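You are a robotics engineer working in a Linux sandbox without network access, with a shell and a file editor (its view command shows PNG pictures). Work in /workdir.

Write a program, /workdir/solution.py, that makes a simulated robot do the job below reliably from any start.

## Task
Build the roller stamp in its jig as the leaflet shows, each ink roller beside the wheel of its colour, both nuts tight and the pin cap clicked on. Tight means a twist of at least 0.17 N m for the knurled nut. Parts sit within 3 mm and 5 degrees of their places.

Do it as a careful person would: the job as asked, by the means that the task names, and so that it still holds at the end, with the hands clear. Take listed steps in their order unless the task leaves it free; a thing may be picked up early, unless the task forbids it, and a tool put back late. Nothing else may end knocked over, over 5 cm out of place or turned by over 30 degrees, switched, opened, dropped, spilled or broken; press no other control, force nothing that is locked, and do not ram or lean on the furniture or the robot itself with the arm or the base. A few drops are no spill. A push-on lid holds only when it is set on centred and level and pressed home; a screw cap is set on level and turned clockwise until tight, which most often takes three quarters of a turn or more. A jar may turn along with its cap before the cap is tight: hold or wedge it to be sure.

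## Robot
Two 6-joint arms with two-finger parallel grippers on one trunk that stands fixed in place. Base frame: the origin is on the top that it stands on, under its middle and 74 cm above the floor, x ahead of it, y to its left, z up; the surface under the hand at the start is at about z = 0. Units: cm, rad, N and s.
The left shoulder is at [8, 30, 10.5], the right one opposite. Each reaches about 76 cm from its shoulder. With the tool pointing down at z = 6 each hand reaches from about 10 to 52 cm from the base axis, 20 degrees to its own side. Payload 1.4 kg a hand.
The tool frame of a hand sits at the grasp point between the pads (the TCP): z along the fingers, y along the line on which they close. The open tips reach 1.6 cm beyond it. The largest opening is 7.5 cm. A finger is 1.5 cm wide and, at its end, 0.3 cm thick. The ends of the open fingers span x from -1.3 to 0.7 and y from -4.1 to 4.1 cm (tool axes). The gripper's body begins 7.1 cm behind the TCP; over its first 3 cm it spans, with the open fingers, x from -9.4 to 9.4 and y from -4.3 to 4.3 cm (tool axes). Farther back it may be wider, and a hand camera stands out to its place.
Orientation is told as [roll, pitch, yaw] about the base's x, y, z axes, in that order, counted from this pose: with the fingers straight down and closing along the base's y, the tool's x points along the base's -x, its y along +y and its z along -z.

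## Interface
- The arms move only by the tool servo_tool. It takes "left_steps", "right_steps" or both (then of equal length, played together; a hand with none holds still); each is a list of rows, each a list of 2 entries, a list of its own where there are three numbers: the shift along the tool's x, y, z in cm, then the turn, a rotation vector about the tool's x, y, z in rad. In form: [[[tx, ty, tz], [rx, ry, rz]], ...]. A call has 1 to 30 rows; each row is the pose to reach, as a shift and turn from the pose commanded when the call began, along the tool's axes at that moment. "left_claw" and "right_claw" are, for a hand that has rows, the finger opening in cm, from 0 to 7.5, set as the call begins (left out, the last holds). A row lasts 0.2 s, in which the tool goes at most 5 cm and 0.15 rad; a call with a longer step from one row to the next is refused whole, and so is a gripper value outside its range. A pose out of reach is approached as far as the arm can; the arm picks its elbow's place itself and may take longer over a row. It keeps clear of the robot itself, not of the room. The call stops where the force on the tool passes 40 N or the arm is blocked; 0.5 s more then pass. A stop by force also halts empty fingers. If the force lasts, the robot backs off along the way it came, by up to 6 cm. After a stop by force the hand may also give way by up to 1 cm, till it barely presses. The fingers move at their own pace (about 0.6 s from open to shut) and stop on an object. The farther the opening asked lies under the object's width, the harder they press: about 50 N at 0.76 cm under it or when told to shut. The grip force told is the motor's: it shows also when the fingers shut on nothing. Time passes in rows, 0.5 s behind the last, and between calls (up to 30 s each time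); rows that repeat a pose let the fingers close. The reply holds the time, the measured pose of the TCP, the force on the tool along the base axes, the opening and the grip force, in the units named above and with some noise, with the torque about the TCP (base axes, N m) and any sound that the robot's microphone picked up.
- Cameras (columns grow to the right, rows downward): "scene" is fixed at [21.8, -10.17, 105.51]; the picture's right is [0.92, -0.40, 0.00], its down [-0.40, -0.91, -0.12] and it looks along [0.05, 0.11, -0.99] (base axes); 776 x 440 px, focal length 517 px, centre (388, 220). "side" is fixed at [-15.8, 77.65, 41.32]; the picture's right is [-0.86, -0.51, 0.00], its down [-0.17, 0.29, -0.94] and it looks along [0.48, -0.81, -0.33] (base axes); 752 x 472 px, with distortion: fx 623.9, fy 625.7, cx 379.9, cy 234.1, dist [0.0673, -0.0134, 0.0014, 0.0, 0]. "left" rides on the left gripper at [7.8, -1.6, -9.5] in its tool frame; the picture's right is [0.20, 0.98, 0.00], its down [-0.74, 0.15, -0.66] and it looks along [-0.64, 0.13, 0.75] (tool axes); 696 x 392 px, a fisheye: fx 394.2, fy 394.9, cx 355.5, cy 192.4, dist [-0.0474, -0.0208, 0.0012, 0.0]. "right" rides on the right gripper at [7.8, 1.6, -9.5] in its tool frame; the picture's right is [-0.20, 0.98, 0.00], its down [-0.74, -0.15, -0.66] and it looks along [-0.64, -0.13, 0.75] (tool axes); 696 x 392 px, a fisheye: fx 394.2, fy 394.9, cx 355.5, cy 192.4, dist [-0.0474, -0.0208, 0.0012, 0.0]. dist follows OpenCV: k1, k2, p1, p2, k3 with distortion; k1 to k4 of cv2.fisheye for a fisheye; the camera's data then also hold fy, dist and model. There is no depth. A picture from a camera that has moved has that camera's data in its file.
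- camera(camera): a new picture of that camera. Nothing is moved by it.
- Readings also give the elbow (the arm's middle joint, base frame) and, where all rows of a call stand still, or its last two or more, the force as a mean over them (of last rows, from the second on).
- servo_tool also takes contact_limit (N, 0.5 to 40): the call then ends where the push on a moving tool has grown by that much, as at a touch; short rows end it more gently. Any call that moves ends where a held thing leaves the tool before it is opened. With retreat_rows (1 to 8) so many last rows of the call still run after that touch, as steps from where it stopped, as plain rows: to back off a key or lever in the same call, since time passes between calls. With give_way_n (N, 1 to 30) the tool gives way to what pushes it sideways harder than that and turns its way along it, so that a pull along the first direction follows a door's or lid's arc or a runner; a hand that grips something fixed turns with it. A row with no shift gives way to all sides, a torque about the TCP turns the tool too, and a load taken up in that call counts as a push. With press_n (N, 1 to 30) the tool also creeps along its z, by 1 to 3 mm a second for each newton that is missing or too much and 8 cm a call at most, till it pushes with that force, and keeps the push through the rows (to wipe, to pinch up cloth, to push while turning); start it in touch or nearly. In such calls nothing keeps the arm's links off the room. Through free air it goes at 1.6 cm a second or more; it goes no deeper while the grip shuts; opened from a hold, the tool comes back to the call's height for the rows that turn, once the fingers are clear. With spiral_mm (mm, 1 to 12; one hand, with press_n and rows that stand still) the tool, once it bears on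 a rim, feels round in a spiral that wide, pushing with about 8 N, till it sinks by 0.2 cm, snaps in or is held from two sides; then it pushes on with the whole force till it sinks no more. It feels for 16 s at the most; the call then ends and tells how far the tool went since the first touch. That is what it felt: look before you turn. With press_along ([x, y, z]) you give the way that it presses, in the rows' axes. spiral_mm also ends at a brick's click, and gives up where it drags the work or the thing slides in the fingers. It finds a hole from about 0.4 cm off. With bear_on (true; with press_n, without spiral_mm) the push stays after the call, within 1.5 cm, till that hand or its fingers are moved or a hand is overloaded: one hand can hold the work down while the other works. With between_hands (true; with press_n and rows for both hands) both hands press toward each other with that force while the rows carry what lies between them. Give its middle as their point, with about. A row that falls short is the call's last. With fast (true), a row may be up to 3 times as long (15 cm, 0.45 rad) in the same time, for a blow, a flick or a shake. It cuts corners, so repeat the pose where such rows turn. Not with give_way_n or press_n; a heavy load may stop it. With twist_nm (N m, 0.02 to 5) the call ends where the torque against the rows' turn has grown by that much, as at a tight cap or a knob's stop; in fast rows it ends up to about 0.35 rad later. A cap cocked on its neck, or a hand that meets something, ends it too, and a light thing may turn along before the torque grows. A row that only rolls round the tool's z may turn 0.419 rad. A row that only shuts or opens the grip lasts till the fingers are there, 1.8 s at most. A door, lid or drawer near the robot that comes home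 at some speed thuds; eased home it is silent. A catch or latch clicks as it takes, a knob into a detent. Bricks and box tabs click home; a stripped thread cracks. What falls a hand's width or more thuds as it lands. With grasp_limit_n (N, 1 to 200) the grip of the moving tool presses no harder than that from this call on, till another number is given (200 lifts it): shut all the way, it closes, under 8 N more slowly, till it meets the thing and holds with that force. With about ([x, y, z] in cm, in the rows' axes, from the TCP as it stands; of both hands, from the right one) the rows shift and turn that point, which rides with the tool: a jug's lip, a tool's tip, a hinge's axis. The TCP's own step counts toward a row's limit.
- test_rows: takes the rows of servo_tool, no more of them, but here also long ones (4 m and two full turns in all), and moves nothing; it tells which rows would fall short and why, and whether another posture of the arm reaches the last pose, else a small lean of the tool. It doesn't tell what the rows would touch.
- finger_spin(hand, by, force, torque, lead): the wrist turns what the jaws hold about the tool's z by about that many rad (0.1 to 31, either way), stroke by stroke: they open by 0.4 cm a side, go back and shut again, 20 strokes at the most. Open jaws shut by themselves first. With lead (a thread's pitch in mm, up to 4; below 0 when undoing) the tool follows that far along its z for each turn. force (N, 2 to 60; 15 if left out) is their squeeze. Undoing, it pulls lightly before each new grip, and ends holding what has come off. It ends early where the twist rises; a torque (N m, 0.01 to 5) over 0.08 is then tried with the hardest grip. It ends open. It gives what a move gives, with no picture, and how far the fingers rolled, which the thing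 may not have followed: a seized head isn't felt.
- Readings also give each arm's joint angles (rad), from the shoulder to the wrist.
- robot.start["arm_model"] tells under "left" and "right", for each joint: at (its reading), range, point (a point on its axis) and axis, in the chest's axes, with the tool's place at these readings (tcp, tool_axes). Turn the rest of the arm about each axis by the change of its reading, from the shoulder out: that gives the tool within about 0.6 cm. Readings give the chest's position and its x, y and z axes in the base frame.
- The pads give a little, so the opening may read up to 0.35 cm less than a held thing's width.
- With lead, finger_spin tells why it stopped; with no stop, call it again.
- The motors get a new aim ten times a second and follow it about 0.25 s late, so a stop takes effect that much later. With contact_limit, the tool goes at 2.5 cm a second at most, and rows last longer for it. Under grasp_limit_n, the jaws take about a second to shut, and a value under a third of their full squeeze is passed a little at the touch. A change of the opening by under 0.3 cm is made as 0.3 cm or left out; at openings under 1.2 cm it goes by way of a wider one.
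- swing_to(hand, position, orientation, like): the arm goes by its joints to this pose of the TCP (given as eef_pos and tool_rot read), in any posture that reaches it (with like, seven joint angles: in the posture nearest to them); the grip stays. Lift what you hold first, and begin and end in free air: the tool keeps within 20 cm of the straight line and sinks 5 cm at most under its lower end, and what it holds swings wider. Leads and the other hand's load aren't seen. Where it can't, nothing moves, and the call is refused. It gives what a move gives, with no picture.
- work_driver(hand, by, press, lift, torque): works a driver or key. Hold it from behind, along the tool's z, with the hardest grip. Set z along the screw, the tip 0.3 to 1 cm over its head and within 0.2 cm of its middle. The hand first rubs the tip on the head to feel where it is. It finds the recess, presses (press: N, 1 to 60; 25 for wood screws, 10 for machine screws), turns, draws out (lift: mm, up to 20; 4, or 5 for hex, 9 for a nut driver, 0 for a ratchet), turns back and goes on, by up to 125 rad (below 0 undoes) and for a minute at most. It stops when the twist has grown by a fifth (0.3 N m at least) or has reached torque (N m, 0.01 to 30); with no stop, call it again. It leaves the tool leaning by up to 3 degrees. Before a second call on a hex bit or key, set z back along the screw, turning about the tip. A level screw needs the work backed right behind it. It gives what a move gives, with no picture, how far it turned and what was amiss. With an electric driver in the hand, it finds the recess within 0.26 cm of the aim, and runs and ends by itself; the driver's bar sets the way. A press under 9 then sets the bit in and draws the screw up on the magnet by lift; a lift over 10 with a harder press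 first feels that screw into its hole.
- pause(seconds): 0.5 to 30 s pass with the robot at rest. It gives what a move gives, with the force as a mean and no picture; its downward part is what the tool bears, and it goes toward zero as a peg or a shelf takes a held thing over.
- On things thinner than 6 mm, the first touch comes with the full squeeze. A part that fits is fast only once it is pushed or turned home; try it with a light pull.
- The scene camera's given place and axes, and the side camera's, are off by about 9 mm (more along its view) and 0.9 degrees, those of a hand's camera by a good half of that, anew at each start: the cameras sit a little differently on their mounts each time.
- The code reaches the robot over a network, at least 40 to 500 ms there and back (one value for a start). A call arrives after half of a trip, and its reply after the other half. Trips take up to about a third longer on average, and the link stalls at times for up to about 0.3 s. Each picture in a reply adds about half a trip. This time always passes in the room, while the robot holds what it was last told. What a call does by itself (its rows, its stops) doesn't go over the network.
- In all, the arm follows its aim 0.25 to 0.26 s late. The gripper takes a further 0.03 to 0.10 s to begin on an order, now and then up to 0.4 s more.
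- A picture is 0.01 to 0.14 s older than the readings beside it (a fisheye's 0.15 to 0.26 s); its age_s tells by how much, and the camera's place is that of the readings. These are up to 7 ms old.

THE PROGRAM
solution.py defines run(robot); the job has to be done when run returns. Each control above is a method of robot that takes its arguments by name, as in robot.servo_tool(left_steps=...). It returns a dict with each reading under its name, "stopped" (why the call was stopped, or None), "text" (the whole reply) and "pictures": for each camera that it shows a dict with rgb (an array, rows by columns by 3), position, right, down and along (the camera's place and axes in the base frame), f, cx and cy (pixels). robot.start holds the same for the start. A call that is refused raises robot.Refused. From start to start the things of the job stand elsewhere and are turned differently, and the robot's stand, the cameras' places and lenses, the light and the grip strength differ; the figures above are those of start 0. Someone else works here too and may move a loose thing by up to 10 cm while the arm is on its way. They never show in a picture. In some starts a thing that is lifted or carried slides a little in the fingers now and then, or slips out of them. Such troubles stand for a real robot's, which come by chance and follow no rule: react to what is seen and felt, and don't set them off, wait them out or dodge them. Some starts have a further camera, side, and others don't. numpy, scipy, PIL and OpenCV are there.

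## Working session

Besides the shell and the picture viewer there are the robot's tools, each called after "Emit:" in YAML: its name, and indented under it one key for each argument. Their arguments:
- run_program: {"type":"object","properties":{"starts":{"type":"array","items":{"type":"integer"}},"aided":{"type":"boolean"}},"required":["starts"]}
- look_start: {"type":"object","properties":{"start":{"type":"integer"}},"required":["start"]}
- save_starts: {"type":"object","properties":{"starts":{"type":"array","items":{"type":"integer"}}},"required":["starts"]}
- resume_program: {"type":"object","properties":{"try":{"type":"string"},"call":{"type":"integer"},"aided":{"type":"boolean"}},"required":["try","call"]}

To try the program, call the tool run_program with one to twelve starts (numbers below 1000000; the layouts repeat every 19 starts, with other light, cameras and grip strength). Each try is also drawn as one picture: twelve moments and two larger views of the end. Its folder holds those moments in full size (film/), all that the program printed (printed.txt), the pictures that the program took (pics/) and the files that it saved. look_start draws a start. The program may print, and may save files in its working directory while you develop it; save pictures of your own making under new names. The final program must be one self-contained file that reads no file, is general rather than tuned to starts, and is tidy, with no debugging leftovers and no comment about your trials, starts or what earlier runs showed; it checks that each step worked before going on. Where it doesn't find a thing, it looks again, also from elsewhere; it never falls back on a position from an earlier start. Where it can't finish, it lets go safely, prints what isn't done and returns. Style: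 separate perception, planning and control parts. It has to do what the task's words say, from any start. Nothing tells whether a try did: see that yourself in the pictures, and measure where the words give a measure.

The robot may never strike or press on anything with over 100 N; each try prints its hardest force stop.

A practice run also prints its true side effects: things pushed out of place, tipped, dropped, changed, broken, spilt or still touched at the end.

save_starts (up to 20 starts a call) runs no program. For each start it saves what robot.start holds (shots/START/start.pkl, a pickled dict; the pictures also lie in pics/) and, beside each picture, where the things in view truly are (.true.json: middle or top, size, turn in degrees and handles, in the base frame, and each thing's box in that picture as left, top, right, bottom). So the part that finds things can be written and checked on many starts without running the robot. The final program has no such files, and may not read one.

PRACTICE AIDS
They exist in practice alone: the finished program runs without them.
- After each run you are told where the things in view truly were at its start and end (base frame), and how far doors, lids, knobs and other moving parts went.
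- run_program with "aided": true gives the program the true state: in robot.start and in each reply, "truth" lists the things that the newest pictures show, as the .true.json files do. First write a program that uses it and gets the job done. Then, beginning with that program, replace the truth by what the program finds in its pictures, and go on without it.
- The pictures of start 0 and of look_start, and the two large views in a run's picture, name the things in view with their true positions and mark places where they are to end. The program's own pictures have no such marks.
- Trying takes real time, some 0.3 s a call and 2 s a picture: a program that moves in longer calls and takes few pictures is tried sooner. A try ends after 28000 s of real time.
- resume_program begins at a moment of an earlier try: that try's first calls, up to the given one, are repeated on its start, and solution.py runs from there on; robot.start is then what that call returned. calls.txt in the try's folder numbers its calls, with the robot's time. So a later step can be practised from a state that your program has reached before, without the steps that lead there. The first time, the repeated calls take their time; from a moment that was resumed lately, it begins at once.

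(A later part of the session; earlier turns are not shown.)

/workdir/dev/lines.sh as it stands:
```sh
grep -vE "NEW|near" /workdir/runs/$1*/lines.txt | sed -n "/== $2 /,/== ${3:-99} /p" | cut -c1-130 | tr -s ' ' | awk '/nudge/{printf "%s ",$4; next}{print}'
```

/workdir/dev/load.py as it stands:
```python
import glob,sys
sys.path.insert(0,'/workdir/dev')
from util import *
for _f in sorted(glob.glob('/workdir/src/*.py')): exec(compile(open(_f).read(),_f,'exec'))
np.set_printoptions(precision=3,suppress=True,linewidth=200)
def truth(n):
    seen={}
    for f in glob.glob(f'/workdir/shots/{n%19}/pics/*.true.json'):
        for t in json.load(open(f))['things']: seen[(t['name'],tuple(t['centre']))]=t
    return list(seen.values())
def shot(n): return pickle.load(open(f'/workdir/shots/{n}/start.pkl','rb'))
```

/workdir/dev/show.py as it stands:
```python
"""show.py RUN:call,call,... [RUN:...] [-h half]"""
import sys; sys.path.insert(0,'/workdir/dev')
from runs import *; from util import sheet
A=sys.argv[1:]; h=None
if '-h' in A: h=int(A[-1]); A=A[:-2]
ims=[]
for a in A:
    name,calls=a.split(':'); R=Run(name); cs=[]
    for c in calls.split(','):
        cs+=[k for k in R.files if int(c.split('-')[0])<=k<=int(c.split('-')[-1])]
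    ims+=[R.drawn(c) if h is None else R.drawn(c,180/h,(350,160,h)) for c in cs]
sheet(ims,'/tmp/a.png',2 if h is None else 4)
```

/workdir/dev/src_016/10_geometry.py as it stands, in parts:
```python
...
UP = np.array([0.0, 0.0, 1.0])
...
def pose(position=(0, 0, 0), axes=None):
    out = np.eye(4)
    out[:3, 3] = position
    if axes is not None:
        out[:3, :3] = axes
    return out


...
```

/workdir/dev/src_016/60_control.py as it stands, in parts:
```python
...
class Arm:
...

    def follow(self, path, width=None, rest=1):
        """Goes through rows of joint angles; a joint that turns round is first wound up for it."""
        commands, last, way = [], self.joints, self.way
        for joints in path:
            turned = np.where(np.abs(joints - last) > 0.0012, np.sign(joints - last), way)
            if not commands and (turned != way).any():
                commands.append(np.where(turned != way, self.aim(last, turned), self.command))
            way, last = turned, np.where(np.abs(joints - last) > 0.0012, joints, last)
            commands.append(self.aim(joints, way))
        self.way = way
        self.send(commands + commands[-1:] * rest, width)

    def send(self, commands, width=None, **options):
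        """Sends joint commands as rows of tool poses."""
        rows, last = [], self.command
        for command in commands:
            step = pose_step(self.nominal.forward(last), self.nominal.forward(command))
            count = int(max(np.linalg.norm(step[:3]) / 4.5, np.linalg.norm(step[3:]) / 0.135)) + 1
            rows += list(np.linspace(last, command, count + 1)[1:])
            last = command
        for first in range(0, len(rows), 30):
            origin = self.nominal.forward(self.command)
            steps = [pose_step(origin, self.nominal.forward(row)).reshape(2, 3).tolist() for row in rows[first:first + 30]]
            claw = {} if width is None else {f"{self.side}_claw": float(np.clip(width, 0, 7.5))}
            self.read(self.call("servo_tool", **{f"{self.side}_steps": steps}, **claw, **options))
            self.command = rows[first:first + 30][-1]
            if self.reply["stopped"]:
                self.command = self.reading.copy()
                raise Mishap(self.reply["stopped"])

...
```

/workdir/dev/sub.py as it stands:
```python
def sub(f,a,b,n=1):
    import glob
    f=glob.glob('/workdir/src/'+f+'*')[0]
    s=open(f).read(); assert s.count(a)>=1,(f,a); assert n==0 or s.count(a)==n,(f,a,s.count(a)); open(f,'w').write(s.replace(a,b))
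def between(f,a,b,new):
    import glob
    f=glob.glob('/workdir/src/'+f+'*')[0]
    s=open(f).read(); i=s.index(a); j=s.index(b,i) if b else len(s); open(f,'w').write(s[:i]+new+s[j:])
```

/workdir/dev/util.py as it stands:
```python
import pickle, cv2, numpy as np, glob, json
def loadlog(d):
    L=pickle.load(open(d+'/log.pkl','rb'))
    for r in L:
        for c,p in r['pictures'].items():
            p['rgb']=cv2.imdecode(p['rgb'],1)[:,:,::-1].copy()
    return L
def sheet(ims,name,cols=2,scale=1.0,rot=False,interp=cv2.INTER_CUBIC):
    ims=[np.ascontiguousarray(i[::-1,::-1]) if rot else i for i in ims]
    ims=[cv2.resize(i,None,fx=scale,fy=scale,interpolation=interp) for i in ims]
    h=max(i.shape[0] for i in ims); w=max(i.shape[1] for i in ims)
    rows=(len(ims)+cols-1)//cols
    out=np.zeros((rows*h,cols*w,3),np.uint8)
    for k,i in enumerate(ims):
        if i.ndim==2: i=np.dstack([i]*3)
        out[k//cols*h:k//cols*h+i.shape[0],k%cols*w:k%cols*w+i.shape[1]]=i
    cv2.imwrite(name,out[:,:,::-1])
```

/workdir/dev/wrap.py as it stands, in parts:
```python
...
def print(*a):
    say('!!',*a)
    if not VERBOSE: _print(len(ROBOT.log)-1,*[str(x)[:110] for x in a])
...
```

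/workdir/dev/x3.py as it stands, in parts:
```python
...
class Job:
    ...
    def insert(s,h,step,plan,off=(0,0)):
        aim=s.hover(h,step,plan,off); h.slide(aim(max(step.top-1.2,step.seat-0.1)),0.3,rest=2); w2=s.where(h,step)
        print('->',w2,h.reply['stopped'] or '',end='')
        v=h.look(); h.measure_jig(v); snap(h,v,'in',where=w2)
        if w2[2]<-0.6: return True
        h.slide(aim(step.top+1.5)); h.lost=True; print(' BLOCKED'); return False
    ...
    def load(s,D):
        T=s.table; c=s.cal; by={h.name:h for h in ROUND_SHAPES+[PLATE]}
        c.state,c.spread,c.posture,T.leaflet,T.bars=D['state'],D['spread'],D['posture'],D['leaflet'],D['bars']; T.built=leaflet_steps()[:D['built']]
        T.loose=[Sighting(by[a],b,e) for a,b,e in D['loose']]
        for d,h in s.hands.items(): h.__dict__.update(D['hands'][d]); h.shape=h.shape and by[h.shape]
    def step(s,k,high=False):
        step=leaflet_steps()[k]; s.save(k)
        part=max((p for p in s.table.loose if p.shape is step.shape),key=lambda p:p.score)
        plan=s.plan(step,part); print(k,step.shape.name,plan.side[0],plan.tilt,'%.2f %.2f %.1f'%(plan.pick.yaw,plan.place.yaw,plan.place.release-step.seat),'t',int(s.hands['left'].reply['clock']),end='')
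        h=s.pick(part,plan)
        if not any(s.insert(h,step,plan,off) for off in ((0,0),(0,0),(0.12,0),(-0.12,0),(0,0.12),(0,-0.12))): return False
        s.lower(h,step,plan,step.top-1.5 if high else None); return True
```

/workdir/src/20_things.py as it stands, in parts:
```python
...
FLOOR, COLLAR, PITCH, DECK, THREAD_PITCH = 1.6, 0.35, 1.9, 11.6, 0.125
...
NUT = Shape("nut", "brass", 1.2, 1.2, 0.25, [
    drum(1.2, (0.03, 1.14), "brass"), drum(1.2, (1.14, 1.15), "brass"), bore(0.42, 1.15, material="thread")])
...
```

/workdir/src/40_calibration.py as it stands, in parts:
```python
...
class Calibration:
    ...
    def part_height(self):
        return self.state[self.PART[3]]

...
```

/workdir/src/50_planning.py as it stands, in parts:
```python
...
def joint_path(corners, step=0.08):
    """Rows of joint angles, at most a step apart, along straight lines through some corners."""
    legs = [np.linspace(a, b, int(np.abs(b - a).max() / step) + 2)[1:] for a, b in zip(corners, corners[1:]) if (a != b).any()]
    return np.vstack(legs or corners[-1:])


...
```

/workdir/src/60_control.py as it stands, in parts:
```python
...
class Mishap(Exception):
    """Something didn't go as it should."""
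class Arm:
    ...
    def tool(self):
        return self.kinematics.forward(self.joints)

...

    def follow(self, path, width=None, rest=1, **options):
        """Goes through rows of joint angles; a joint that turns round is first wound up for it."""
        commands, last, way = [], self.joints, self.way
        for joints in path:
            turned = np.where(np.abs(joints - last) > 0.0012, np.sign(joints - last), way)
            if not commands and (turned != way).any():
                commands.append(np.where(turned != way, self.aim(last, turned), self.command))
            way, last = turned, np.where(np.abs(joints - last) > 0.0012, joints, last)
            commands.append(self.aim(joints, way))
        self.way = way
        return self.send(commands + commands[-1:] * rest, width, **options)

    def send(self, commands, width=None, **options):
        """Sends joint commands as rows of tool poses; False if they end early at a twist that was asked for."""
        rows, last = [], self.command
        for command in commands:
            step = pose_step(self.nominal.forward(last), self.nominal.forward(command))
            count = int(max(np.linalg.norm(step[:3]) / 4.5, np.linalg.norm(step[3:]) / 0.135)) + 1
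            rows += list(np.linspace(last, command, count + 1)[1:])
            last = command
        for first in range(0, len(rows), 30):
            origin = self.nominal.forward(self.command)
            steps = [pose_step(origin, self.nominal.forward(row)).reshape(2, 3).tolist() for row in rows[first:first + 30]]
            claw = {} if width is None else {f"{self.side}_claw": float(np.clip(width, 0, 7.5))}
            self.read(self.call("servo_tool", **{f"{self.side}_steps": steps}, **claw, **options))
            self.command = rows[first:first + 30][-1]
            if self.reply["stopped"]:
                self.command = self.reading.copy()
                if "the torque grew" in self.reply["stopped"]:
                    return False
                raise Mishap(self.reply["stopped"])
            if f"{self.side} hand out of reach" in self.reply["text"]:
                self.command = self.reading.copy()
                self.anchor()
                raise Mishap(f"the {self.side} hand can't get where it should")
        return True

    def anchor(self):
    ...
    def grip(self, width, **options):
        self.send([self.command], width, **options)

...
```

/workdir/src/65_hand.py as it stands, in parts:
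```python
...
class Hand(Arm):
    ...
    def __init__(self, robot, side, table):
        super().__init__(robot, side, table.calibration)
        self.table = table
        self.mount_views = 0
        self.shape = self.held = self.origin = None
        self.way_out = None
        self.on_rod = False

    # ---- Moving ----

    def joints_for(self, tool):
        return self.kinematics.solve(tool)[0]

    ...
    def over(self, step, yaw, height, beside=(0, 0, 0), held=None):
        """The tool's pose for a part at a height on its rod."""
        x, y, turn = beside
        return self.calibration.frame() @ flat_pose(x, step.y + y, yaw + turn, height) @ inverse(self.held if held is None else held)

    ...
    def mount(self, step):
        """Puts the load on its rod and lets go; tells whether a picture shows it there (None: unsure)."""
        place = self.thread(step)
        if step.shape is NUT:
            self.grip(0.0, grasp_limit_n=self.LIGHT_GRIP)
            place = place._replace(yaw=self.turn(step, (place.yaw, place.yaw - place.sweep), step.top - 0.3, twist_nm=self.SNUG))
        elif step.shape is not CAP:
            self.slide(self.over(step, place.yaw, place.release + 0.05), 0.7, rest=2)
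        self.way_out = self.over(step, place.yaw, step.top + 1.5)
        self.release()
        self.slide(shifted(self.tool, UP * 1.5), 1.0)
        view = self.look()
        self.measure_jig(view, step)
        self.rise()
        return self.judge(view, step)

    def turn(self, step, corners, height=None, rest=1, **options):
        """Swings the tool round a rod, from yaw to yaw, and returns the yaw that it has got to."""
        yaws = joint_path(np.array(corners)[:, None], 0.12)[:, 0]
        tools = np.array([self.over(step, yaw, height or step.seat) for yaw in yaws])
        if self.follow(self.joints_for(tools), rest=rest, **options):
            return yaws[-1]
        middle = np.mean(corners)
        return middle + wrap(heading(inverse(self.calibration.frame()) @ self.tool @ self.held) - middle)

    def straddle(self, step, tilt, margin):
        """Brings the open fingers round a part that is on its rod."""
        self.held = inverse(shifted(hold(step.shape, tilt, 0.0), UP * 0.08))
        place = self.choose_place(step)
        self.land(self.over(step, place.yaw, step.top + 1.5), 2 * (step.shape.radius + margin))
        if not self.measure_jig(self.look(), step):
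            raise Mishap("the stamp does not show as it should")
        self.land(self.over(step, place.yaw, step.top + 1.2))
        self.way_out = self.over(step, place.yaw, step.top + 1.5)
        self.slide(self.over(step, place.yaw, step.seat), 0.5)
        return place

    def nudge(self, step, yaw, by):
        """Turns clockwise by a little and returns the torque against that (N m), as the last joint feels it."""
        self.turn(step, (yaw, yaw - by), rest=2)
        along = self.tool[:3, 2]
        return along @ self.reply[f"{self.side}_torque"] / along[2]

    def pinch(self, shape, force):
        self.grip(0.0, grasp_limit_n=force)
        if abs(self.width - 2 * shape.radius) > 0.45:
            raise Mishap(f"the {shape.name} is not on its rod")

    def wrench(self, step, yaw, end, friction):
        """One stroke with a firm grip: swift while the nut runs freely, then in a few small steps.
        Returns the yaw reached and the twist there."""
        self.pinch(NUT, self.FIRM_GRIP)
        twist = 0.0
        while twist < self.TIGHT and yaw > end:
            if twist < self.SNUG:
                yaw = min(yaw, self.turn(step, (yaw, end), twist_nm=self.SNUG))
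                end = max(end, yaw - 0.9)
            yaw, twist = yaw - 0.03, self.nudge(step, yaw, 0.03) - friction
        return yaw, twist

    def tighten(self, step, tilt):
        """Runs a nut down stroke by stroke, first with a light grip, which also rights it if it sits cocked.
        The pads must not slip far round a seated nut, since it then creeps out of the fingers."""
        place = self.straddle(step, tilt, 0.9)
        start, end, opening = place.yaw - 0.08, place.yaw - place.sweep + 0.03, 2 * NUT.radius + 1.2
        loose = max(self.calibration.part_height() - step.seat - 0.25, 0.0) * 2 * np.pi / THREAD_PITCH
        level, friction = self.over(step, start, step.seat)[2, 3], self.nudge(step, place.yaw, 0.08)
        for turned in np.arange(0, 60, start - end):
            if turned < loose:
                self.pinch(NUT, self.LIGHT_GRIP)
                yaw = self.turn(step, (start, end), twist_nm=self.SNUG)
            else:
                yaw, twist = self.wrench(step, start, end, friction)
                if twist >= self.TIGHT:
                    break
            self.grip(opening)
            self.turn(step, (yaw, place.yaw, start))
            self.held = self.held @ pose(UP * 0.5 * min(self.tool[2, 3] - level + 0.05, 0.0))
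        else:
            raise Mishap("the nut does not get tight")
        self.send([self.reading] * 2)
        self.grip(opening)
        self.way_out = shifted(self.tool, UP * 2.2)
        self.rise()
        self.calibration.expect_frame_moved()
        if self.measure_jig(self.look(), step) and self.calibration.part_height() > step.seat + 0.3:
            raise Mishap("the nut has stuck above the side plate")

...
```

```bash
cd /workdir && cp -r src dev/src_028 && python - <<'EOF'
import sys; sys.path.insert(0,'dev')
from sub import *
sub('60','''    def follow(self, path, width=None, rest=1, **options):''','''    def follow(self, path, width=None, rest=1):''')
sub('60','''        return self.send(commands + commands[-1:] * rest, width, **options)''','''        self.send(commands + commands[-1:] * rest, width)''')
sub('60','''        """Sends joint commands as rows of tool poses; False if they end early at a twist that was asked for."""''','''        """Sends joint commands as rows of tool poses."""''')
sub('60','''                if "the torque grew" in self.reply["stopped"]:
                    return False
''','')
sub('60','''hand can't get where it should")
        return True
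''','''hand can't get where it should")
''')
sub('65','''            self.grip(0.0, grasp_limit_n=self.LIGHT_GRIP)
            place = place._replace(yaw=self.turn(step, (place.yaw, place.yaw - place.sweep), step.top - 0.3, twist_nm=self.SNUG))
''','''            self.pinch(NUT, self.LIGHT_GRIP)
            self.turn(step, (place.yaw, place.yaw - place.sweep), step.top - 0.3)
            place = place._replace(yaw=place.yaw - place.sweep)
''')
between('65','    def turn(self','    def straddle','''    def turn(self, step, corners, height=None, rest=1):
        """Swings the tool round a rod, from yaw to yaw."""
        yaws = joint_path(np.array(corners)[:, None], 0.12)[:, 0]
        self.follow(self.joints_for(np.array([self.over(step, yaw, height or step.seat) for yaw in yaws])), rest=rest)

''')
between('65','    def nudge(self','        self.send([self.reading] * 2)','''    def nudge(self, step, yaw, by):
        """Turns clockwise by a little and returns the twist against that (N m): what the last joint feels
        beyond what it usually does."""
        self.turn(step, (yaw, yaw - by), rest=2)
        along = self.tool[:3, 2]
        self.torques.append(along @ self.reply[f"{self.side}_torque"] / along[2])
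        return self.torques[-1] - np.percentile(self.torques, 40)

    def pinch(self, shape, force):
        """Grips a part on its rod. The fingers aren't told to shut, as they would flick away a part that slips."""
        self.grip(2 * shape.radius - 0.8, grasp_limit_n=force)
        if abs(self.width - 2 * shape.radius) > 0.45:
            raise Mishap(f"the {shape.name} is not on its rod")

    def wrench(self, step, yaw, end):
        """One stroke with a firm grip; returns the yaw reached and whether the nut is tight. A seated nut creeps
        out of pads that slip round it, so the steps are short and the grip is renewed while the nut resists."""
        self.pinch(NUT, self.FIRM_GRIP)
        twist, strained = 0.0, 0
        while twist < self.SNUG and yaw > end + 0.4:
            yaw, twist = yaw - 0.14, self.nudge(step, yaw, 0.14)
        while (strained or twist >= self.SNUG) and twist < self.TIGHT and yaw > end + 0.05:
            if (strained := strained + 1) % 5 == 0:
                self.grip(2 * NUT.radius + 0.8)
                self.pinch(NUT, self.FIRM_GRIP)
            yaw, twist = yaw - 0.05, self.nudge(step, yaw, 0.05)
        return yaw, twist >= self.TIGHT

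    def tighten(self, step, tilt):
        """Runs a nut down stroke by stroke; while it's far from its seat with a light grip, which also rights it."""
        place = self.straddle(step, tilt, 0.9)
        start, end, opening = place.yaw - 0.08, place.yaw - place.sweep, 2 * NUT.radius + 1.2
        loose = (self.calibration.part_height() - step.seat - 0.27) * 2 * np.pi / THREAD_PITCH
        level, turned, self.torques = self.over(step, start, step.seat)[2, 3], 0.0, []
        for k in range(4):
            self.nudge(step, place.yaw - 0.02 * k, 0.02)
        while True:
            if turned + start - end < loose:
                self.pinch(NUT, self.LIGHT_GRIP)
                self.turn(step, (start, yaw := end))
            else:
                yaw, tight = self.wrench(step, start, end)
                if tight:
                    break
            if (turned := turned + start - yaw) > 50:
                raise Mishap("the nut does not get tight")
            self.grip(opening)
            self.turn(step, (yaw, place.yaw, start))
            self.held = self.held @ pose(UP * 0.5 * min(self.tool[2, 3] - level + 0.05, 0.0))
''')
sub('65','''        self.on_rod = False

    # ---- Moving''','''        self.on_rod = False
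        self.torques = []

    # ---- Moving''')
EOF
sh dev/lines.sh 028_start5 21 | head -70
```

```text
 775 1662 == 21 mounting the pin cap
 778 1670 take pin cap left tilt -0.25 yaw 2.62 [-1.39 21.16] score 0.60 cost 18.16
 782 1704 part 0.00/43 x2 0 LOW
 782 1704 !! mounting the pin cap: the pin cap is not where it was seen
 785 1720 == 21 mounting the pin cap
 786 1720 take pin cap right tilt -0.50 yaw 0.17 [ 12.26 -24.48] score 0.92 cost 22.71
 789 1743 part 1.00/28 x2 0 
 789 1743 !! mounting the pin cap: there is no room to take the pin cap
 791 1749 == 21 mounting the pin cap
 792 1749 take pin cap right tilt 0.60 yaw 0.00 [28.4 -0.82] score 0.42 cost 26.56
 796 1790 part 0.04/49 x2 2 LOW
 796 1790 !! mounting the pin cap: the pin cap is not where it was seen
 799 1801 == 21 mounting the pin cap
 800 1801 take pin cap right tilt -0.50 yaw 0.17 [ 12.26 -24.48] score 0.92 cost 37.71
 803 1823 part 0.97/34 x2 0 
 803 1823 !! mounting the pin cap: there is no room to take the pin cap
 805 1830 == 21 mounting the pin cap
 806 1830 take pin cap right tilt 0.60 yaw 0.00 [28.41 1.26] score 0.42 cost 26.84
 810 1870 part 0.08/50 x2 1 LOW
 810 1870 !! mounting the pin cap: the pin cap is not where it was seen
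 813 1881 == 21 mounting the pin cap
 814 1881 take pin cap left tilt 0.60 yaw 0.00 [28.29 7.37] score 0.39 cost 25.63
 818 1922 part 0.00/55 x2 0 LOW
 818 1922 !! mounting the pin cap: the pin cap is not where it was seen
 821 1932 == 21 mounting the pin cap
 822 1932 take pin cap right tilt 0.60 yaw 0.00 [27.6 7.02] score 0.37 cost 31.49
 826 1973 part 0.00/48 x2 0 LOW
 826 1973 !! mounting the pin cap: the pin cap is not where it was seen
 829 1984 == 21 mounting the pin cap
 830 1984 take pin cap left tilt -0.50 yaw -2.62 [-1.11 21.46] score 0.63 cost 23.92
 834 2028 part 0.00/39 x2 0 LOW
 834 2028 !! mounting the pin cap: the pin cap is not where it was seen
 837 2043 == 21 mounting the pin cap
 838 2043 take pin cap right tilt -0.50 yaw 0.17 [ 12.26 -24.48] score 0.92 cost 52.71
 841 2066 part 1.00/34 x2 0 
 841 2066 !! mounting the pin cap: there is no room to take the pin cap
 843 2073 == 21 mounting the pin cap
 844 2073 take pin cap left tilt 0.60 yaw 0.00 [28.36 -2.29] score 0.44 cost 31.34
 848 2113 part 0.00/53 x2 0 LOW
 848 2113 !! mounting the pin cap: the pin cap is not where it was seen
 851 2124 !! Not done: mounting the pin cap, clicking on the pin cap
```

```bash
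cd /workdir && cat src/30_edges.py src/35_finding.py
```

```text
# ======================================================================================
# Perception: pictures, and fitting the outlines of known shapes to them
# ======================================================================================

EDGE_NOISE = 1.5


class View:
    """A picture with its camera's best known pose; `tones` are brightness and two colour axes."""

    def __init__(self, picture):
        self.camera = Camera(picture)
        self.pose = self.camera.told
        self.rgb = picture["rgb"].astype(np.float32)
        self.linear = 255 * (self.rgb / 255) ** 2.2
        logs = np.log(self.rgb + 12.0)
        tones = np.dstack([logs.mean(-1), logs[..., 0] - logs[..., 1], logs[..., 1] - logs[..., 2]])
        usual = tones[::4, ::4].reshape(-1, 3)
        usual = usual[usual[:, 0] > np.percentile(usual[:, 0], 45)]
        self.tones = tones - np.median(usual, axis=0)
        self.spread_slants = {}

    @cached_property
    def slants(self):
        """For eight directions, how clearly each pixel lies on an edge that runs across it."""
        tones = cv2.GaussianBlur(self.tones, (0, 0), 0.9) * np.float32([1.0, 1.3, 1.3])
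        dx, dy = (cv2.Sobel(tones, -1, k, 1 - k, scale=1 / 8) for k in (1, 0))
        steep = [np.linalg.norm(dx * np.cos(a) + dy * np.sin(a), axis=2) for a in np.arange(8, dtype=np.float32) * np.pi / 8]
        clear = np.maximum(steep - 1.5 * np.roll(steep, 4, axis=0) - 0.006, 0)
        return clear / (clear + 0.025)

    def slants_within(self, reach):
        """The same for edges up to `reach` px away, less what clutter gives in every direction."""
        if reach not in self.spread_slants:
            maps = np.array([cv2.GaussianBlur(cv2.dilate(slant, disc(reach - 1)), (0, 0), reach / 2) for slant in self.slants])
            self.spread_slants[reach] = np.pad(maps - 0.7 * maps.mean(0), ((0, 0), (1, 1), (1, 1)))
        return self.spread_slants[reach]

    def pixels(self, points):
        return self.camera.project(apply(inverse(self.pose), points))

    def ground(self, pixels, height):
        """Where the rays through pixels come down to a height."""
        rays = self.camera.rays(pixels) @ self.pose[:3, :3].T
        reach = (height - self.pose[2, 3]) / np.minimum(rays[..., 2], -1e-3)
        return self.pose[:3, 3] + rays * reach[..., None]


def sample(image, pixels):
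    """The image at a grid (rows by columns by 2) of pixels."""
    pixels = pixels.astype(np.float32)
    return cv2.remap(image, pixels[..., 0], pixels[..., 1], cv2.INTER_CUBIC, borderMode=cv2.BORDER_REPLICATE)


def nearest_solid(solids, rays):
    """For each ray, the index of the first solid that it meets (-1: none) and the distance."""
    depths = np.array([solid.depth(rays) for solid in solids])
    return np.where(np.isfinite(depths.min(0)), depths.argmin(0), -1), depths.min(0)


Edges = namedtuple("Edges", "points pixels normals contrast owner")


def contrast_filter(inside, outside):
    """Weights on the tones that give 1 for the step between two materials; zeros if it is unsure."""
    pair = MATERIALS[inside], MATERIALS[outside]
    step = np.subtract(pair[1].tones, pair[0].tones)
    weights = step / sum(np.square([side.light_spread, side.hue_spread, side.hue_spread]) for side in pair)
    return weights / (weights @ step) if weights @ step > 2.0 else np.zeros(3)


def visible_edges(camera, solids, spacing, room=2.0):
    """The outline points of the traced solids (in the camera's axes) that show against something else."""
    outlines = [(k, *solid.outline(spacing / camera.focal[0])) for k, solid in enumerate(solids) if solid.traced]
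    owner = np.concatenate([np.full(len(points), k) for k, points, _ in outlines])
    points, outward = (np.concatenate([outline[i] for outline in outlines]) for i in (1, 2))
    pixels = camera.project(points)
    keep = camera.shows(pixels, 3.0) & (points[:, 2] > 0.5)
    owner, points, outward, pixels = owner[keep], points[keep], outward[keep], pixels[keep]
    along = unit(camera.project(points + 0.01 * np.cross(unit(points), outward)) - pixels)
    normals = along[:, ::-1] * [1, -1]
    normals *= np.sign(np.sum(normals * (camera.project(points + 0.01 * outward) - pixels), 1))[:, None]
    probes = pixels + normals * np.array([-room, -0.4, 0.4, room])[:, None, None]
    hit, depth = (a.reshape(4, -1) for a in nearest_solid(solids, camera.rays(probes.reshape(-1, 2))))
    seen = np.array([solid.material for solid in solids] + ["table"])[hit]
    keep = (hit[1] == owner) & (seen[0] == seen[1]) & (seen[2] == seen[3]) & (seen[1] != seen[2])
    keep &= (depth[2] > np.linalg.norm(points, axis=1) - 0.25) & (seen[2] != "any")
    pairs = list(zip(seen[1][keep], seen[2][keep]))
    filters = {pair: contrast_filter(*pair) for pair in set(pairs)}
    contrast = np.array([filters[pair] for pair in pairs]).reshape(-1, 3)
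    return Edges(points[keep], pixels[keep], normals[keep], contrast, owner[keep])


def find_edges(view, edges, reach):
    """How far along its normal each edge is seen (px), and whether it is seen at all."""
    offsets = np.arange(-np.ceil(reach) - 3, np.ceil(reach) + 3.1, 0.5)
    grid = edges.pixels[:, None] + edges.normals[:, None] * offsets[:, None]
    beside = edges.normals[:, None, ::-1] * [1, -1]
    tones = sum(sample(view.tones, grid + k * beside) for k in (-1, 0, 1)) / 3
    colours = sum(sample(view.linear, grid + k * beside) for k in (-1, 0, 1)) / 3
    slope = 6 * ndimage.gaussian_filter1d(tones, 1.6, axis=1, order=1)
    strength = np.where(edges.contrast.any(1)[:, None], np.einsum("nsc,nc->ns", slope, edges.contrast),
                        np.linalg.norm(slope, axis=2) / 0.4)
    peaks = (strength >= np.roll(strength, 1, 1)) & (strength >= np.roll(strength, -1, 1)) & (np.abs(offsets) <= reach)
    score = np.where(peaks, np.minimum(strength, 1.2) * np.exp(-0.5 * (offsets / reach) ** 2), 0.0)
    best, rows = np.clip(score.argmax(1), 5, len(offsets) - 6), np.arange(len(score))[:, None]
    window = best[:, None] + np.arange(-4, 5)
    profile = colours[rows, window]
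    across = profile[:, -3:].mean(1) - profile[:, :3].mean(1)
    rise = np.maximum(np.einsum("nsc,nc->ns", np.diff(profile, axis=1), across), 0.0) ** 2 + 1e-6
    found = np.sum(rise * (offsets[window][:, :-1] + 0.25), 1) / rise.sum(1)
    return found, (score.max(1) > 0.2) & view.camera.shows(edges.pixels + edges.normals * found[:, None], 2.0)


def search_edges(view, trace, size):
    """The x, of `size` standard normal numbers, that lays an outline best on the picture's edges.

    trace(x) gives the normals of the outline near x, and its pixels as a function of x.
    """
    random = np.random.default_rng(0)
    swarm, best = 1.2 * random.normal(size=(min(6000, 30 * 4 ** size), size)), np.zeros(size)
    for reach in (7, 4, 2):
        normals, pixels_at = trace(best)
        if len(normals) < 8:
            break
        keep = np.unique(np.linspace(0, len(normals) - 1, 220).astype(int))
        slope = jacobian(pixels_at, best)[keep]
        origin = pixels_at(best)[keep] - slope @ best + 1.5
        slant = np.round(np.arctan2(*normals[keep].T[::-1]) * 8 / np.pi).astype(int) % 8
        stiffness = np.eye(size) + np.einsum("nki,nkj->ij", slope, slope) / len(keep) / reach ** 2
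        for scatter in (0.7, 0.4, 0.2):
            pixels = origin + (swarm @ slope.reshape(-1, size).T).reshape(len(swarm), -1, 2)
            column, row = np.moveaxis(np.clip(pixels, 0, view.camera.size + 1).astype(int), -1, 0)
            scores = 100 * view.slants_within(reach)[slant, row, column].mean(1) - np.sum(swarm ** 2, 1) / 2
            leaders = swarm[np.argsort(-scores)[:len(swarm) // 40 + 10]]
            steps = random.normal(size=(min(len(swarm), 1500), size)) @ np.linalg.inv(np.linalg.cholesky(stiffness))
            best, swarm = leaders[0], np.vstack([leaders, leaders[random.integers(len(leaders), size=len(steps))] + scatter * steps])
    return best


Fit = namedtuple("Fit", "x information support count")


def fit_outline(view, bodies, placing, size, fixed=()):
    """Finds the x, of `size` standard normal numbers, for which some bodies match the picture.

    Each body is a list of solids, and placing(x) gives their poses in the camera's axes; `fixed`
    solids are in these axes already. `support` is the matched share of `count` outline points.
    """
    body_of = np.repeat(np.arange(len(bodies)), [len(body) for body in bodies])

    def outline(x, spacing):
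        frames = placing(x)
        solids = [solid for body, frame in zip(bodies, frames) for solid in moved(body, frame)]
        edges = visible_edges(view.camera, solids + list(fixed), spacing)

        def pixels_at(other):
            shifts = (np.array(placing(other)) @ np.linalg.inv(frames))[body_of[edges.owner]]
            return view.camera.project(np.einsum("nij,nj->ni", shifts[:, :3, :3], edges.points) + shifts[:, :3, 3])

        return edges, pixels_at

    def trace(x):
        edges, pixels_at = outline(x, 4.0)
        return edges.normals, pixels_at

    x = search_edges(view, trace, size)
    for reach in (4.0, 2.5, 2.0):
        edges, pixels_at = outline(x, 2.5)
        if len(edges.points) < 8:
            return Fit(x, np.zeros((size, size)), 0.0, 0)
        found, seen = find_edges(view, edges, reach)
        slope, start = np.einsum("nk,nki->ni", edges.normals, jacobian(pixels_at, x)), x
        for scale in np.geomspace(reach, max(0.35, reach / 5), 5):
            miss = slope @ (x - start) - found
            weights = seen / (1 + (miss / scale) ** 2) ** 2 / EDGE_NOISE ** 2
            information = slope.T @ (slope * weights[:, None])
            x = x - np.linalg.solve(information + np.eye(size), slope.T @ (weights * miss) + x)
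    return Fit(x, information, float(np.mean(seen & (np.abs(slope @ (x - start) - found) < 0.9))), len(found))
# ======================================================================================
# Perception: finding things on the table
# ======================================================================================

Sighting = namedtuple("Sighting", "shape pose score")
TONE_WEIGHTS = np.array([0.5, 1.0, 1.0])


def top_view(view, height, step):
    """The tones as seen from above on the plane at a height, where they show, and each pixel's place."""
    x, y = np.meshgrid(np.arange(-5, 72, step), np.arange(-62, 78, step))
    places = np.stack([x, y, np.full_like(x, height)], -1)
    pixels = view.pixels(places)
    return sample(view.tones, pixels), view.camera.shows(pixels), places


def disc(radius):
    return cv2.getStructuringElement(cv2.MORPH_ELLIPSE, (2 * round(radius) + 1,) * 2)


def peaks(image, least, radius, most):
    """The rows and columns of an image's highest local peaks."""
    found = np.argwhere((image > least) & (image >= cv2.dilate(image, disc(radius))))
    return tuple(found[np.argsort(-image[tuple(found.T)])[:most]].T)


def material_mask(tones, material, step):
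    """The pixels of a top view that may show a material."""
    tones = cv2.GaussianBlur(tones, (0, 0), 0.15 / step)
    if material == "black":
        darkness = cv2.morphologyEx(tones[..., 0], cv2.MORPH_BLACKHAT, np.ones((round(5 / step),) * 2, np.uint8))
        return (darkness > 0.42) & (tones[..., 0] < -0.45) & (np.hypot(tones[..., 1], tones[..., 2]) < 0.25)
    hue = unit(np.array(MATERIALS[material].tones[1:]))
    along, across = tones[..., 1:] @ hue, tones[..., 1:] @ [-hue[1], hue[0]]
    return (along > (0.13 if material == "brown" else 0.2)) & (np.abs(across) < 0.04 + 0.22 * along)


def window(view, solids):
    """A grid of pixels over some solids and a margin round them, and their size in pixels."""
    corners = view.pixels(np.vstack([solid.corners for solid in solids]))
    low, high = corners.min(0), corners.max(0)
    size = (high - low).min()
    return np.stack(np.meshgrid(*np.linspace(low - 0.2 * size - 1, high + 0.2 * size + 1, 26).T), -1), size


def expected_tones(view, solids, pixels):
    """The tones that solids in the base frame would give to a grid of pixels (nan where they could
    be anything), as bright as they show within their range; and which solid each pixel shows."""
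    hit, _ = nearest_solid(moved(solids, inverse(view.pose)), view.camera.rays(pixels.reshape(-1, 2)))
    hit, light = hit.reshape(pixels.shape[:2]), sample(view.tones[..., 0], pixels)
    tones = np.zeros((*hit.shape, 3))
    for k in np.unique(hit[hit >= 0]):
        tone, spread, _ = MATERIALS.get(solids[k].material, Material([np.nan] * 3))
        tones[hit == k] = np.clip(light[hit == k].mean(), tone[0] - spread, tone[0] + spread), *tone[1:]
    return tones, hit


def resemblance(view, solids, around, slack):
    """How well the picture correlates with these solids on their surroundings (1 at best), and
    at which shift in pixels; `slack` is the largest shift tried, as a share of their size."""
    pixels, size = window(view, solids)
    expected, hit = expected_tones(view, [*solids, *around], pixels)
    known = np.isfinite(expected[..., 0]) & view.camera.shows(pixels)
    if (known & (hit >= 0) & (hit < len(solids))).sum() < 30:
        return 0.0, np.zeros(2)
    expected, cell = np.nan_to_num(expected, nan=-0.5), (pixels[1, 1] - pixels[0, 0])[::-1]
    expected = np.dstack([ndimage.gaussian_filter(expected[..., k], blur / cell + 0.3)
                          for k, blur in enumerate((0.5, 1.1, 1.1))])
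    shifts = np.array(list(product(np.linspace(-1, 1, 7), repeat=2))) * slack * size
    a, b = expected[known], sample(view.tones, pixels[known] + shifts[:, None])
    a, b = ((tones - tones.mean(-2, keepdims=True)) * TONE_WEIGHTS for tones in (a, b))
    scores = np.sum(a * b, axis=(1, 2)) / np.sqrt(np.sum(a * a) * np.sum(b * b, axis=(1, 2)) + 1e-9)
    return float(scores.max() * known.mean() ** 0.3), shifts[scores.argmax()]


def presence(view, solids, around):
    """How much better the picture fits with these solids than without (-1 to 1); None if they wouldn't show."""
    pixels, _ = window(view, solids)
    (there, hit), (gone, _) = (expected_tones(view, things, pixels) for things in ([*solids, *around], around))
    telling = (hit >= 0) & (hit < len(solids)) & np.isfinite(there + gone).all(-1) & view.camera.shows(pixels)
    if telling.sum() < 35:
        return None
    seen = sample(view.tones, pixels)[telling]
    near, far = (np.linalg.norm((tones[telling] - seen) * TONE_WEIGHTS, axis=1).mean() for tones in (there, gone))
    return (far - near) / (far + near)


def in_sight(view, points, around):
    """Whether points within the robot's reach show in the picture, from above and past the solids around."""
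    local = apply(inverse(view.pose), points)
    _, depth = nearest_solid(moved(around, inverse(view.pose)), unit(local))
    near = (np.hypot(points[:, 0] - 6, np.abs(points[:, 1]) - 30) < 62) & (unit(points - view.pose[:3, 3])[:, 2] < -0.42)
    return near & view.camera.shows(view.camera.project(local)) & (depth > np.linalg.norm(local, axis=1))


def sight(view, shape, middle, around):
    """The best match for an upright round part whose middle is near a point."""
    for slack in (0.27, 0.08):
        score, shift = resemblance(view, moved(shape.solids, flat_pose(*middle[:2])), around, slack)
        middle = view.ground(view.pixels(middle) + shift, middle[2])
        if score < 0.45:
            break
    return Sighting(shape, flat_pose(*middle[:2]), score)


def find_round_parts(view, shapes, around, step=0.2):
    """Upright round parts that the picture seems to show; `around` are solids known to be there."""
    tops = {height: top_view(view, height, step) for height in (0.9, 4.5, 7.5)}
    sightings = []
    for shape in shapes:
        patch = np.mean([material_mask(tones, shape.material, step) & shown
                         for height, (tones, shown, _) in tops.items() if height < max(shape.height, 1)], axis=0)
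        core, halo = (cv2.filter2D(patch, -1, kernel / kernel.sum())
                      for kernel in (disc(shape.radius / step), disc((shape.radius + 1) / step)))
        places = tops[0.9][2][peaks(cv2.GaussianBlur(core - halo, (0, 0), 0.3 / step), 0.1, shape.radius / step, 100)]
        places[:, 2] = shape.height / 2
        sightings += [sight(view, shape, middle, around) for middle in places[in_sight(view, places, around)][:20]]
    return distinct([part for part in sightings if part.score > 0.62 and stands_free(part, around)])


def stands_free(part, around):
    return all(solid.distance(part.pose[:3, 3] + UP * 0.3) > max(part.shape.radius - 0.6, 0.5) for solid in around)


def rivals(one, other):
    """Whether two sightings are too near each other to be two things."""
    if one.shape is other.shape:
        return apart(one.pose, other.pose) < max(1.7 * one.shape.radius, 0.55 * one.shape.height)
    return apart(one.pose, other.pose) < max(one.shape.radius, other.shape.radius)


def distinct(sightings):
    """The best of each group of sightings that claim the same place."""
    kept = []
    for new in sorted(sightings, key=lambda sighting: -sighting.score):
        if not any(rivals(new, old) for old in kept):
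            kept.append(new)
    return kept


def find_jig(view, step=0.3):
    """The pose of the jig's wooden board, but for half a turn; None if it doesn't show."""
    tones, shown, places = top_view(view, 1.0, step)
    wood = np.float32(material_mask(tones, "wood", step) & shown)
    evidence = (shown & (tones[..., 0] > -0.85)) * (2 * wood - 1)
    grid = np.stack(np.meshgrid(*[np.arange(-45, 46) * step] * 2, [0.0]), -1)[:, :, 0]
    best = []
    for yaw in np.arange(-np.pi / 2, np.pi / 2, 0.04):
        x, y, _ = np.abs(np.moveaxis(grid @ rot(UP * yaw), -1, 0))
        board, rim = (x < 4.0) & (y < 10.5), (x < 5.5) & (y < 12.0)
        sign = np.where(board, (x > 2.8) | (y > 9.0), -1.0 * rim).astype(np.float32)
        scores = cv2.filter2D(evidence, -1, sign, borderType=cv2.BORDER_CONSTANT)
        filled = cv2.filter2D(wood, -1, np.maximum(sign, 0), borderType=cv2.BORDER_CONSTANT) / np.maximum(sign, 0).sum()
        scores = np.where(filled > 0.35, scores / np.abs(sign).sum(), 0)
        best.append((scores.max(), *places.reshape(-1, 3)[scores.argmax(), :2], yaw))
    return flat_pose(*max(best)[1:]) if max(best)[0] > 0.4 else None


def find_leaflet(view, jig):
    """The leaflet that stands beyond the jig, from the lines of its print."""
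    points, ways = leaflet_lines()
    shifts = np.array(list(product(np.arange(12, 24, 0.3), np.arange(-20, 20, 0.4), [0.0]))) + jig[:3, 3]
    lines, best = view.slants_within(2), []
    for yaw in np.arange(-0.3, 0.3, 0.02):
        turned = apply(flat_pose(0, 0, yaw), np.array([points, points + ways]))
        dx, dy = np.diff(view.pixels(turned + shifts.mean(0)), axis=0)[0].T
        slant = np.round(np.arctan2(dx, -dy) * 8 / np.pi).astype(int) % 8
        column, row = np.clip(view.pixels(turned[0] + shifts[:, None]) + 1.5, 0, view.camera.size + 1).astype(int).T
        scores = lines[slant[:, None], row, column].mean(0)
        best.append((scores.max(), *shifts[scores.argmax(), :2], yaw))
    return flat_pose(*max(best)[1:])


def find_plate(view, around, step=0.1):
    """The side plate, from the row of its three holes and its outline; an empty list if it doesn't show."""
    tones, shown, places = top_view(view, PLATE_REST + PLATE.height, step)
    ring = cv2.circle(np.zeros((21, 21), np.uint8), (10, 10), 9, 1, 1)
    light, colour = cv2.GaussianBlur(tones[..., 0], (0, 0), 1.5), np.hypot(tones[..., 1], tones[..., 2])
    dots = np.where(shown & (cv2.dilate(colour, ring) < 0.3), cv2.erode(light, ring) - light, 0)
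    found = peaks(dots, 0.04, 4, 600)
    clear = in_sight(view, places[found] + UP * 0.2, around)
    holes, strength = places[found][clear], dots[found][clear]
    rows = []
    for a, b in np.argwhere(np.abs(np.linalg.norm(holes[:, None] - holes, axis=2) - (AXLE.y - POST.y)) < 0.45):
        misses = np.linalg.norm(holes - holes[a] - (holes[b] - holes[a]) * (AXLE.y - PIN.y) / (AXLE.y - POST.y), axis=1)
        if misses.min() < 0.35:
            (x, y, _), (dx, dy, _) = (holes[a] + holes[b]) / 2, holes[a] - holes[b]
            rows.append((strength[[a, b, misses.argmin()]].min(), x, y, np.arctan2(-dx, dy)))
    sightings = []
    for _, *rough in sorted(rows)[-5:]:
        def at(x):
            return flat_pose(*(rough + x * [0.15, 0.15, 0.02]), PLATE_REST)

        fit = fit_outline(view, [PLATE.solids], lambda x: [inverse(view.pose) @ at(x)], 3, moved(around, inverse(view.pose)))
        sightings += [Sighting(PLATE, at(fit.x), fit.support)] if fit.support > 0.6 and fit.count > 30 else []
    return distinct(sightings)


def find_bare_spots(view, places, radius):
    """Whether the picture shows nothing but table top within a radius of each place."""
    grid = np.array(list(product(np.linspace(-radius, radius, 21), np.linspace(-radius, radius, 21), [0.0])))
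    pixels = view.pixels(places[:, None] + grid)
    tones = sample(view.tones, pixels)
    even = np.abs(tones - np.median(tones, axis=1, keepdims=True)).max((1, 2)) < 0.3
    return even & view.camera.shows(pixels).all(1) & (np.abs(np.median(tones, axis=1)).max(1) < 0.6)


def fit_camera(view, solids):
    """The pose of a fixed camera, from solids whose places are known; as told if they don't show."""
    spread = np.array([1.0, 1.0, 1.5, 0.016, 0.016, 0.016])
    fit = fit_outline(view, [solids], lambda x: [inverse(view.camera.told @ small_pose(x * spread))], 6)
    return view.camera.told @ small_pose(fit.x * spread * (fit.support > 0.6))


def fit_load(view, shape, held, mount, fixed):
    """The pose of a part in the tool's axes, where it was last known at `held` but may have slid or
    swung since, and how well the picture supports that."""
    pinch, down = pose((0, 0, TIP[2] - 0.5)), -held[:3, 2]

    def attempt(drop, spread):
        def at(x):
            return pinch @ small_pose(x * spread) @ inverse(pinch) @ shifted(held, down * drop)

        fit = fit_outline(view, [shape.solids], lambda x: [inverse(mount) @ at(x)], 6, fixed)
        return at(fit.x), fit.support

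    near = attempt(0.0, [0.15, 0.04, 0.12, 0.008, 0.03, 0.008])
    if near[1] > 0.65:
        return near
    far = [attempt(drop, [0.5, 0.04, 0.5, 0.015, 0.12, 0.015]) for drop in np.arange(0, shape.height - shape.pinch, 1.0)]
    best = max(far, key=lambda result: result[1])
    return best if best[1] > near[1] + 0.08 else near
```

```bash
cd /workdir && ls dev shots | head -80; cat dev/test_plan.py; python - <<'EOF'
import json,glob,numpy as np
for s in range(19):
    seen={}
    for f in glob.glob(f'shots/{s}/pics/*.true.json'):
        d=json.load(open(f)); d=d if isinstance(d,list) else d.get('things',d)
        for t in d:
            m=t.get('middle') or t.get('top')
            if m and any(k in t['name'] for k in ('wheel','roller','spacer','nut','cap','grip')) and 'frame' not in t['name']: seen[(t['name'],round(m[0]),round(m[1]))]=m
    print(s,len(seen),[(k[0][:12],m[0],m[1]) for k,m in seen.items() if np.hypot(m[0]-6,max(abs(abs(m[1])-30)-5,0))<10.5 or np.hypot(m[0],m[1])<11])
EOF
```

```text
dev:
base.py
calls.py
e1.py
e2.py
e3.py
fitk.py
fitk2.py
fitk3.py
gauge.py
geo_all.py
geo_finger.py
geo_jig.py
geo_parts.py
geo_rods.py
geofit.py
goq.py
joints.py
kin.py
landmarks.py
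lines.sh
load.py
logging_robot.py
mkresume.py
nutlib.py
probe.py
r3.py
r4.py
r5.py
r6.py
r7.py
replay.py
resume_data.py
runs.py
sfm.py
sfm_poses.pkl
show.py
src_016
src_028
src_old
stats.py
stiff.py
sub.py
test_cal.py
test_find.py
test_plan.py
util.py
views5.py
viz.py
worlds.pkl
wrap.py
x1.py
x2.py
x3.py
zoom.py

shots:
0
1
10
11
12
13
14
15
16
17
18
2
3
4
5
6
7
8
9
exec(open('/workdir/dev/load.py').read()); import time
def name(t): return t['name'].replace(' picture','').replace(' ink','').replace(' ring','').replace('wooden ','')
BY={st.shape.name:st.shape for st in STEPS}
def world(n):
    s=shot(n); tr=truth(n); v=View(s['pictures']['scene']); pl=np.array([t['centre'] for t in tr if t['name']=='side plate'][0])
    cal=Calibration(s); cal.state[:2]=pl[:2]-[10,4]; T=Table(cal); v.pose=fit_camera(v,moved(BOARD+FRAME,cal.jig()))
    T.leaflet=find_leaflet(v,cal.jig()); T.bars=flat_pose(*pl[:2])
    T.loose=[Sighting(BY[name(t)],flat_pose(*t['centre'][:2],0,PLATE_REST if 'plate' in t['name'] else 0),1) for t in tr]
    S=find_round_parts(v,[NUT,SPACER,CAP],T.structures()+T.hulls())
    for h,c in ((NUT,2),(CAP,1)): T.loose+=[p for p in S if p.shape is h][:c]
    return cal,T,v
if __name__=='__main__':
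  for n in map(int,sys.argv[1:]):
    cal,T,v=world(n); line='%d %s J%s L%s:'%(n,cal.state[:2],[len(plan_jig_views(cal.kinematics(d),d,cal.jig(),T.obstacles(d))) for d in SIDES],[len(plan_lookouts(cal.kinematics(d),d,T.obstacles(d))) for d in SIDES]); t0=time.time()
    for st in STEPS:
        pk,way=Planner(T,st).choose(plan_spots(T,v,st.shape))
        if pk is None: line+=' !%s(%d)'%(st.shape.name,len(T.parts(st.shape)))
        else: line+=' %s%d:%.0f%s'%(pk.side[0],10*pk.tilt,pk.cost,'>%.0f,%.0f'%tuple(way.part.pose[:2,3]) if way else ''); T.replace(pk.part)
        T.built.append(st); T.taken+=1
        if st.shape in (NUT,CAP):
            P=Planner(T,st); d,t=P.regrasp(); line+='(%s%d %.1f)'%(d[0],10*t,plan_places(P.arms[d],d,hold(st.shape,t,0),st,cal.frame(),T.obstacles(d))[0].sweep)
    print(line,'%.0fs'%(time.time()-t0),flush=True)
0 0 []
1 0 []
2 0 []
3 0 []
4 0 []
5 0 []
6 0 []
7 0 []
8 0 []
9 0 []
10 0 []
11 0 []
12 0 []
13 0 []
14 0 []
15 0 []
16 0 []
17 0 []
18 0 []
```

```bash
cd /workdir && cat dev/probe.py dev/load.py | cut -c1-220; ls -t runs | head -30 | tr '\n' ' '; for r in 017 018 019; do head -c 900 runs/${r}_start8/printed.txt; echo; done; python dev/show.py 028_start5:789,803,777 -h 400
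```

```text
import pickle
def run(robot):
    job=Job(robot); out=[]
    for h in job.hands.values(): h.fold()
    for side,h in job.hands.items():
        K=h.nominal
        h.follow(joint_path([h.joints,np.r_[0.5,-0.3,1.5,1.0,np.pi/2,0]]),3.0); h.anchor()
        def test(tools,key):
            q,room=K.solve(tools); 
            mid=np.r_[q[0][0],-0.3,1.5,1.0,np.pi/2,q[0][5]]
            qs=np.vstack([np.linspace(h.command,mid,8)[1:],np.linspace(mid,q[0],6)[1:-1],q])
            o=K.forward(h.command)
            steps=[pose_step(o,K.forward(r)).reshape(2,3).tolist() for r in qs]
            try: r=robot.test_rows(**{side+'_steps':steps}); t=r['text']
            except robot.Refused as e: t='REF '+str(e)
            out.append((side,*key,qs,t))
        for s,x,y,tilt,yaw in SEL:
            if s==side: test(np.array([pose((x,y,z),hand_axes(tilt,yaw)) for z in np.linspace(13,-1,15)]),('old',x,y,tilt,yaw))
        for shape,x,y in ((SPACER,5.7,-18.1),(ROLLERS[0],9.9,-18.4),(CAP,12.8,-24.4),(CAP,11.4,-15.8),(WHEELS[0],12.3,15.4),(WHEELS[0],13.2,44.3),(CAP,14.7,-24.4)):
            for tilt in (-0.6,-0.3,0,0.3,0.6):
                for yaw in YAWS[::2]:
                    tools=column(grasp(Sighting(shape,flat_pose(x,y),1),tilt,yaw),np.linspace(6,-2,9))
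                    room,gap=column_room(K,tools,[0.0],hand_spheres(side,2*shape.radius+0.7),STAND)
                    if room.min()>0.02 and gap[:7].min()>0: test(tools,('new',x,y,tilt,yaw))
        h.follow(joint_path([h.joints,h.PARKED])); h.anchor()
    pickle.dump(out,open('probe.pkl','wb'))
import glob,sys
sys.path.insert(0,'/workdir/dev')
from util import *
for _f in sorted(glob.glob('/workdir/src/*.py')): exec(compile(open(_f).read(),_f,'exec'))
np.set_printoptions(precision=3,suppress=True,linewidth=200)
def truth(n):
    seen={}
    for f in glob.glob(f'/workdir/shots/{n%19}/pics/*.true.json'):
        for t in json.load(open(f))['things']: seen[(t['name'],tuple(t['centre']))]=t
    return list(seen.values())
def shot(n): return pickle.load(open(f'/workdir/shots/{n}/start.pkl','rb'))
028_start5 028_start4 028_start1 028_start6 028_start7 028_start9 028_start0 028_start12 028_start2 028_start11 028_start13 028_start10 027_start3 026_start3 025_start3 024_start3 023_start3 022_start3 021_start3 020_start3 019_start8 018_start8 017_start8 016_start11 016_start18 016_start6 016_start14 016_start1 016_start5 016_start2 dict_keys(['stopped', 'text', 'left hand would fall short', 'pictures']) left hand would fall short: row 22, 23, 24, 25 (row 22: the arm would meet the robot's body; short by 0.6 cm and 0.0 rad; no clear posture reaches the last pose from here; it does with the tool turned by [-0.157, 0.209, 0.0] rad about the base axes)
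dict_keys(['stopped', 'text', 'left hand would fall short', 'pictures']) left hand would fall short: row 5, 20, 21, 22, 23, 24, 25, 26 (row 5: joint 4 at its end (1 is at the shoulder); short by 13.3 cm and 4.398 rad; no clear posture reaches the last pose from here; it does with the tool turned by [0.122, 0.209, -0.105] rad about the base axes)
Traceback (most recent call last):
```

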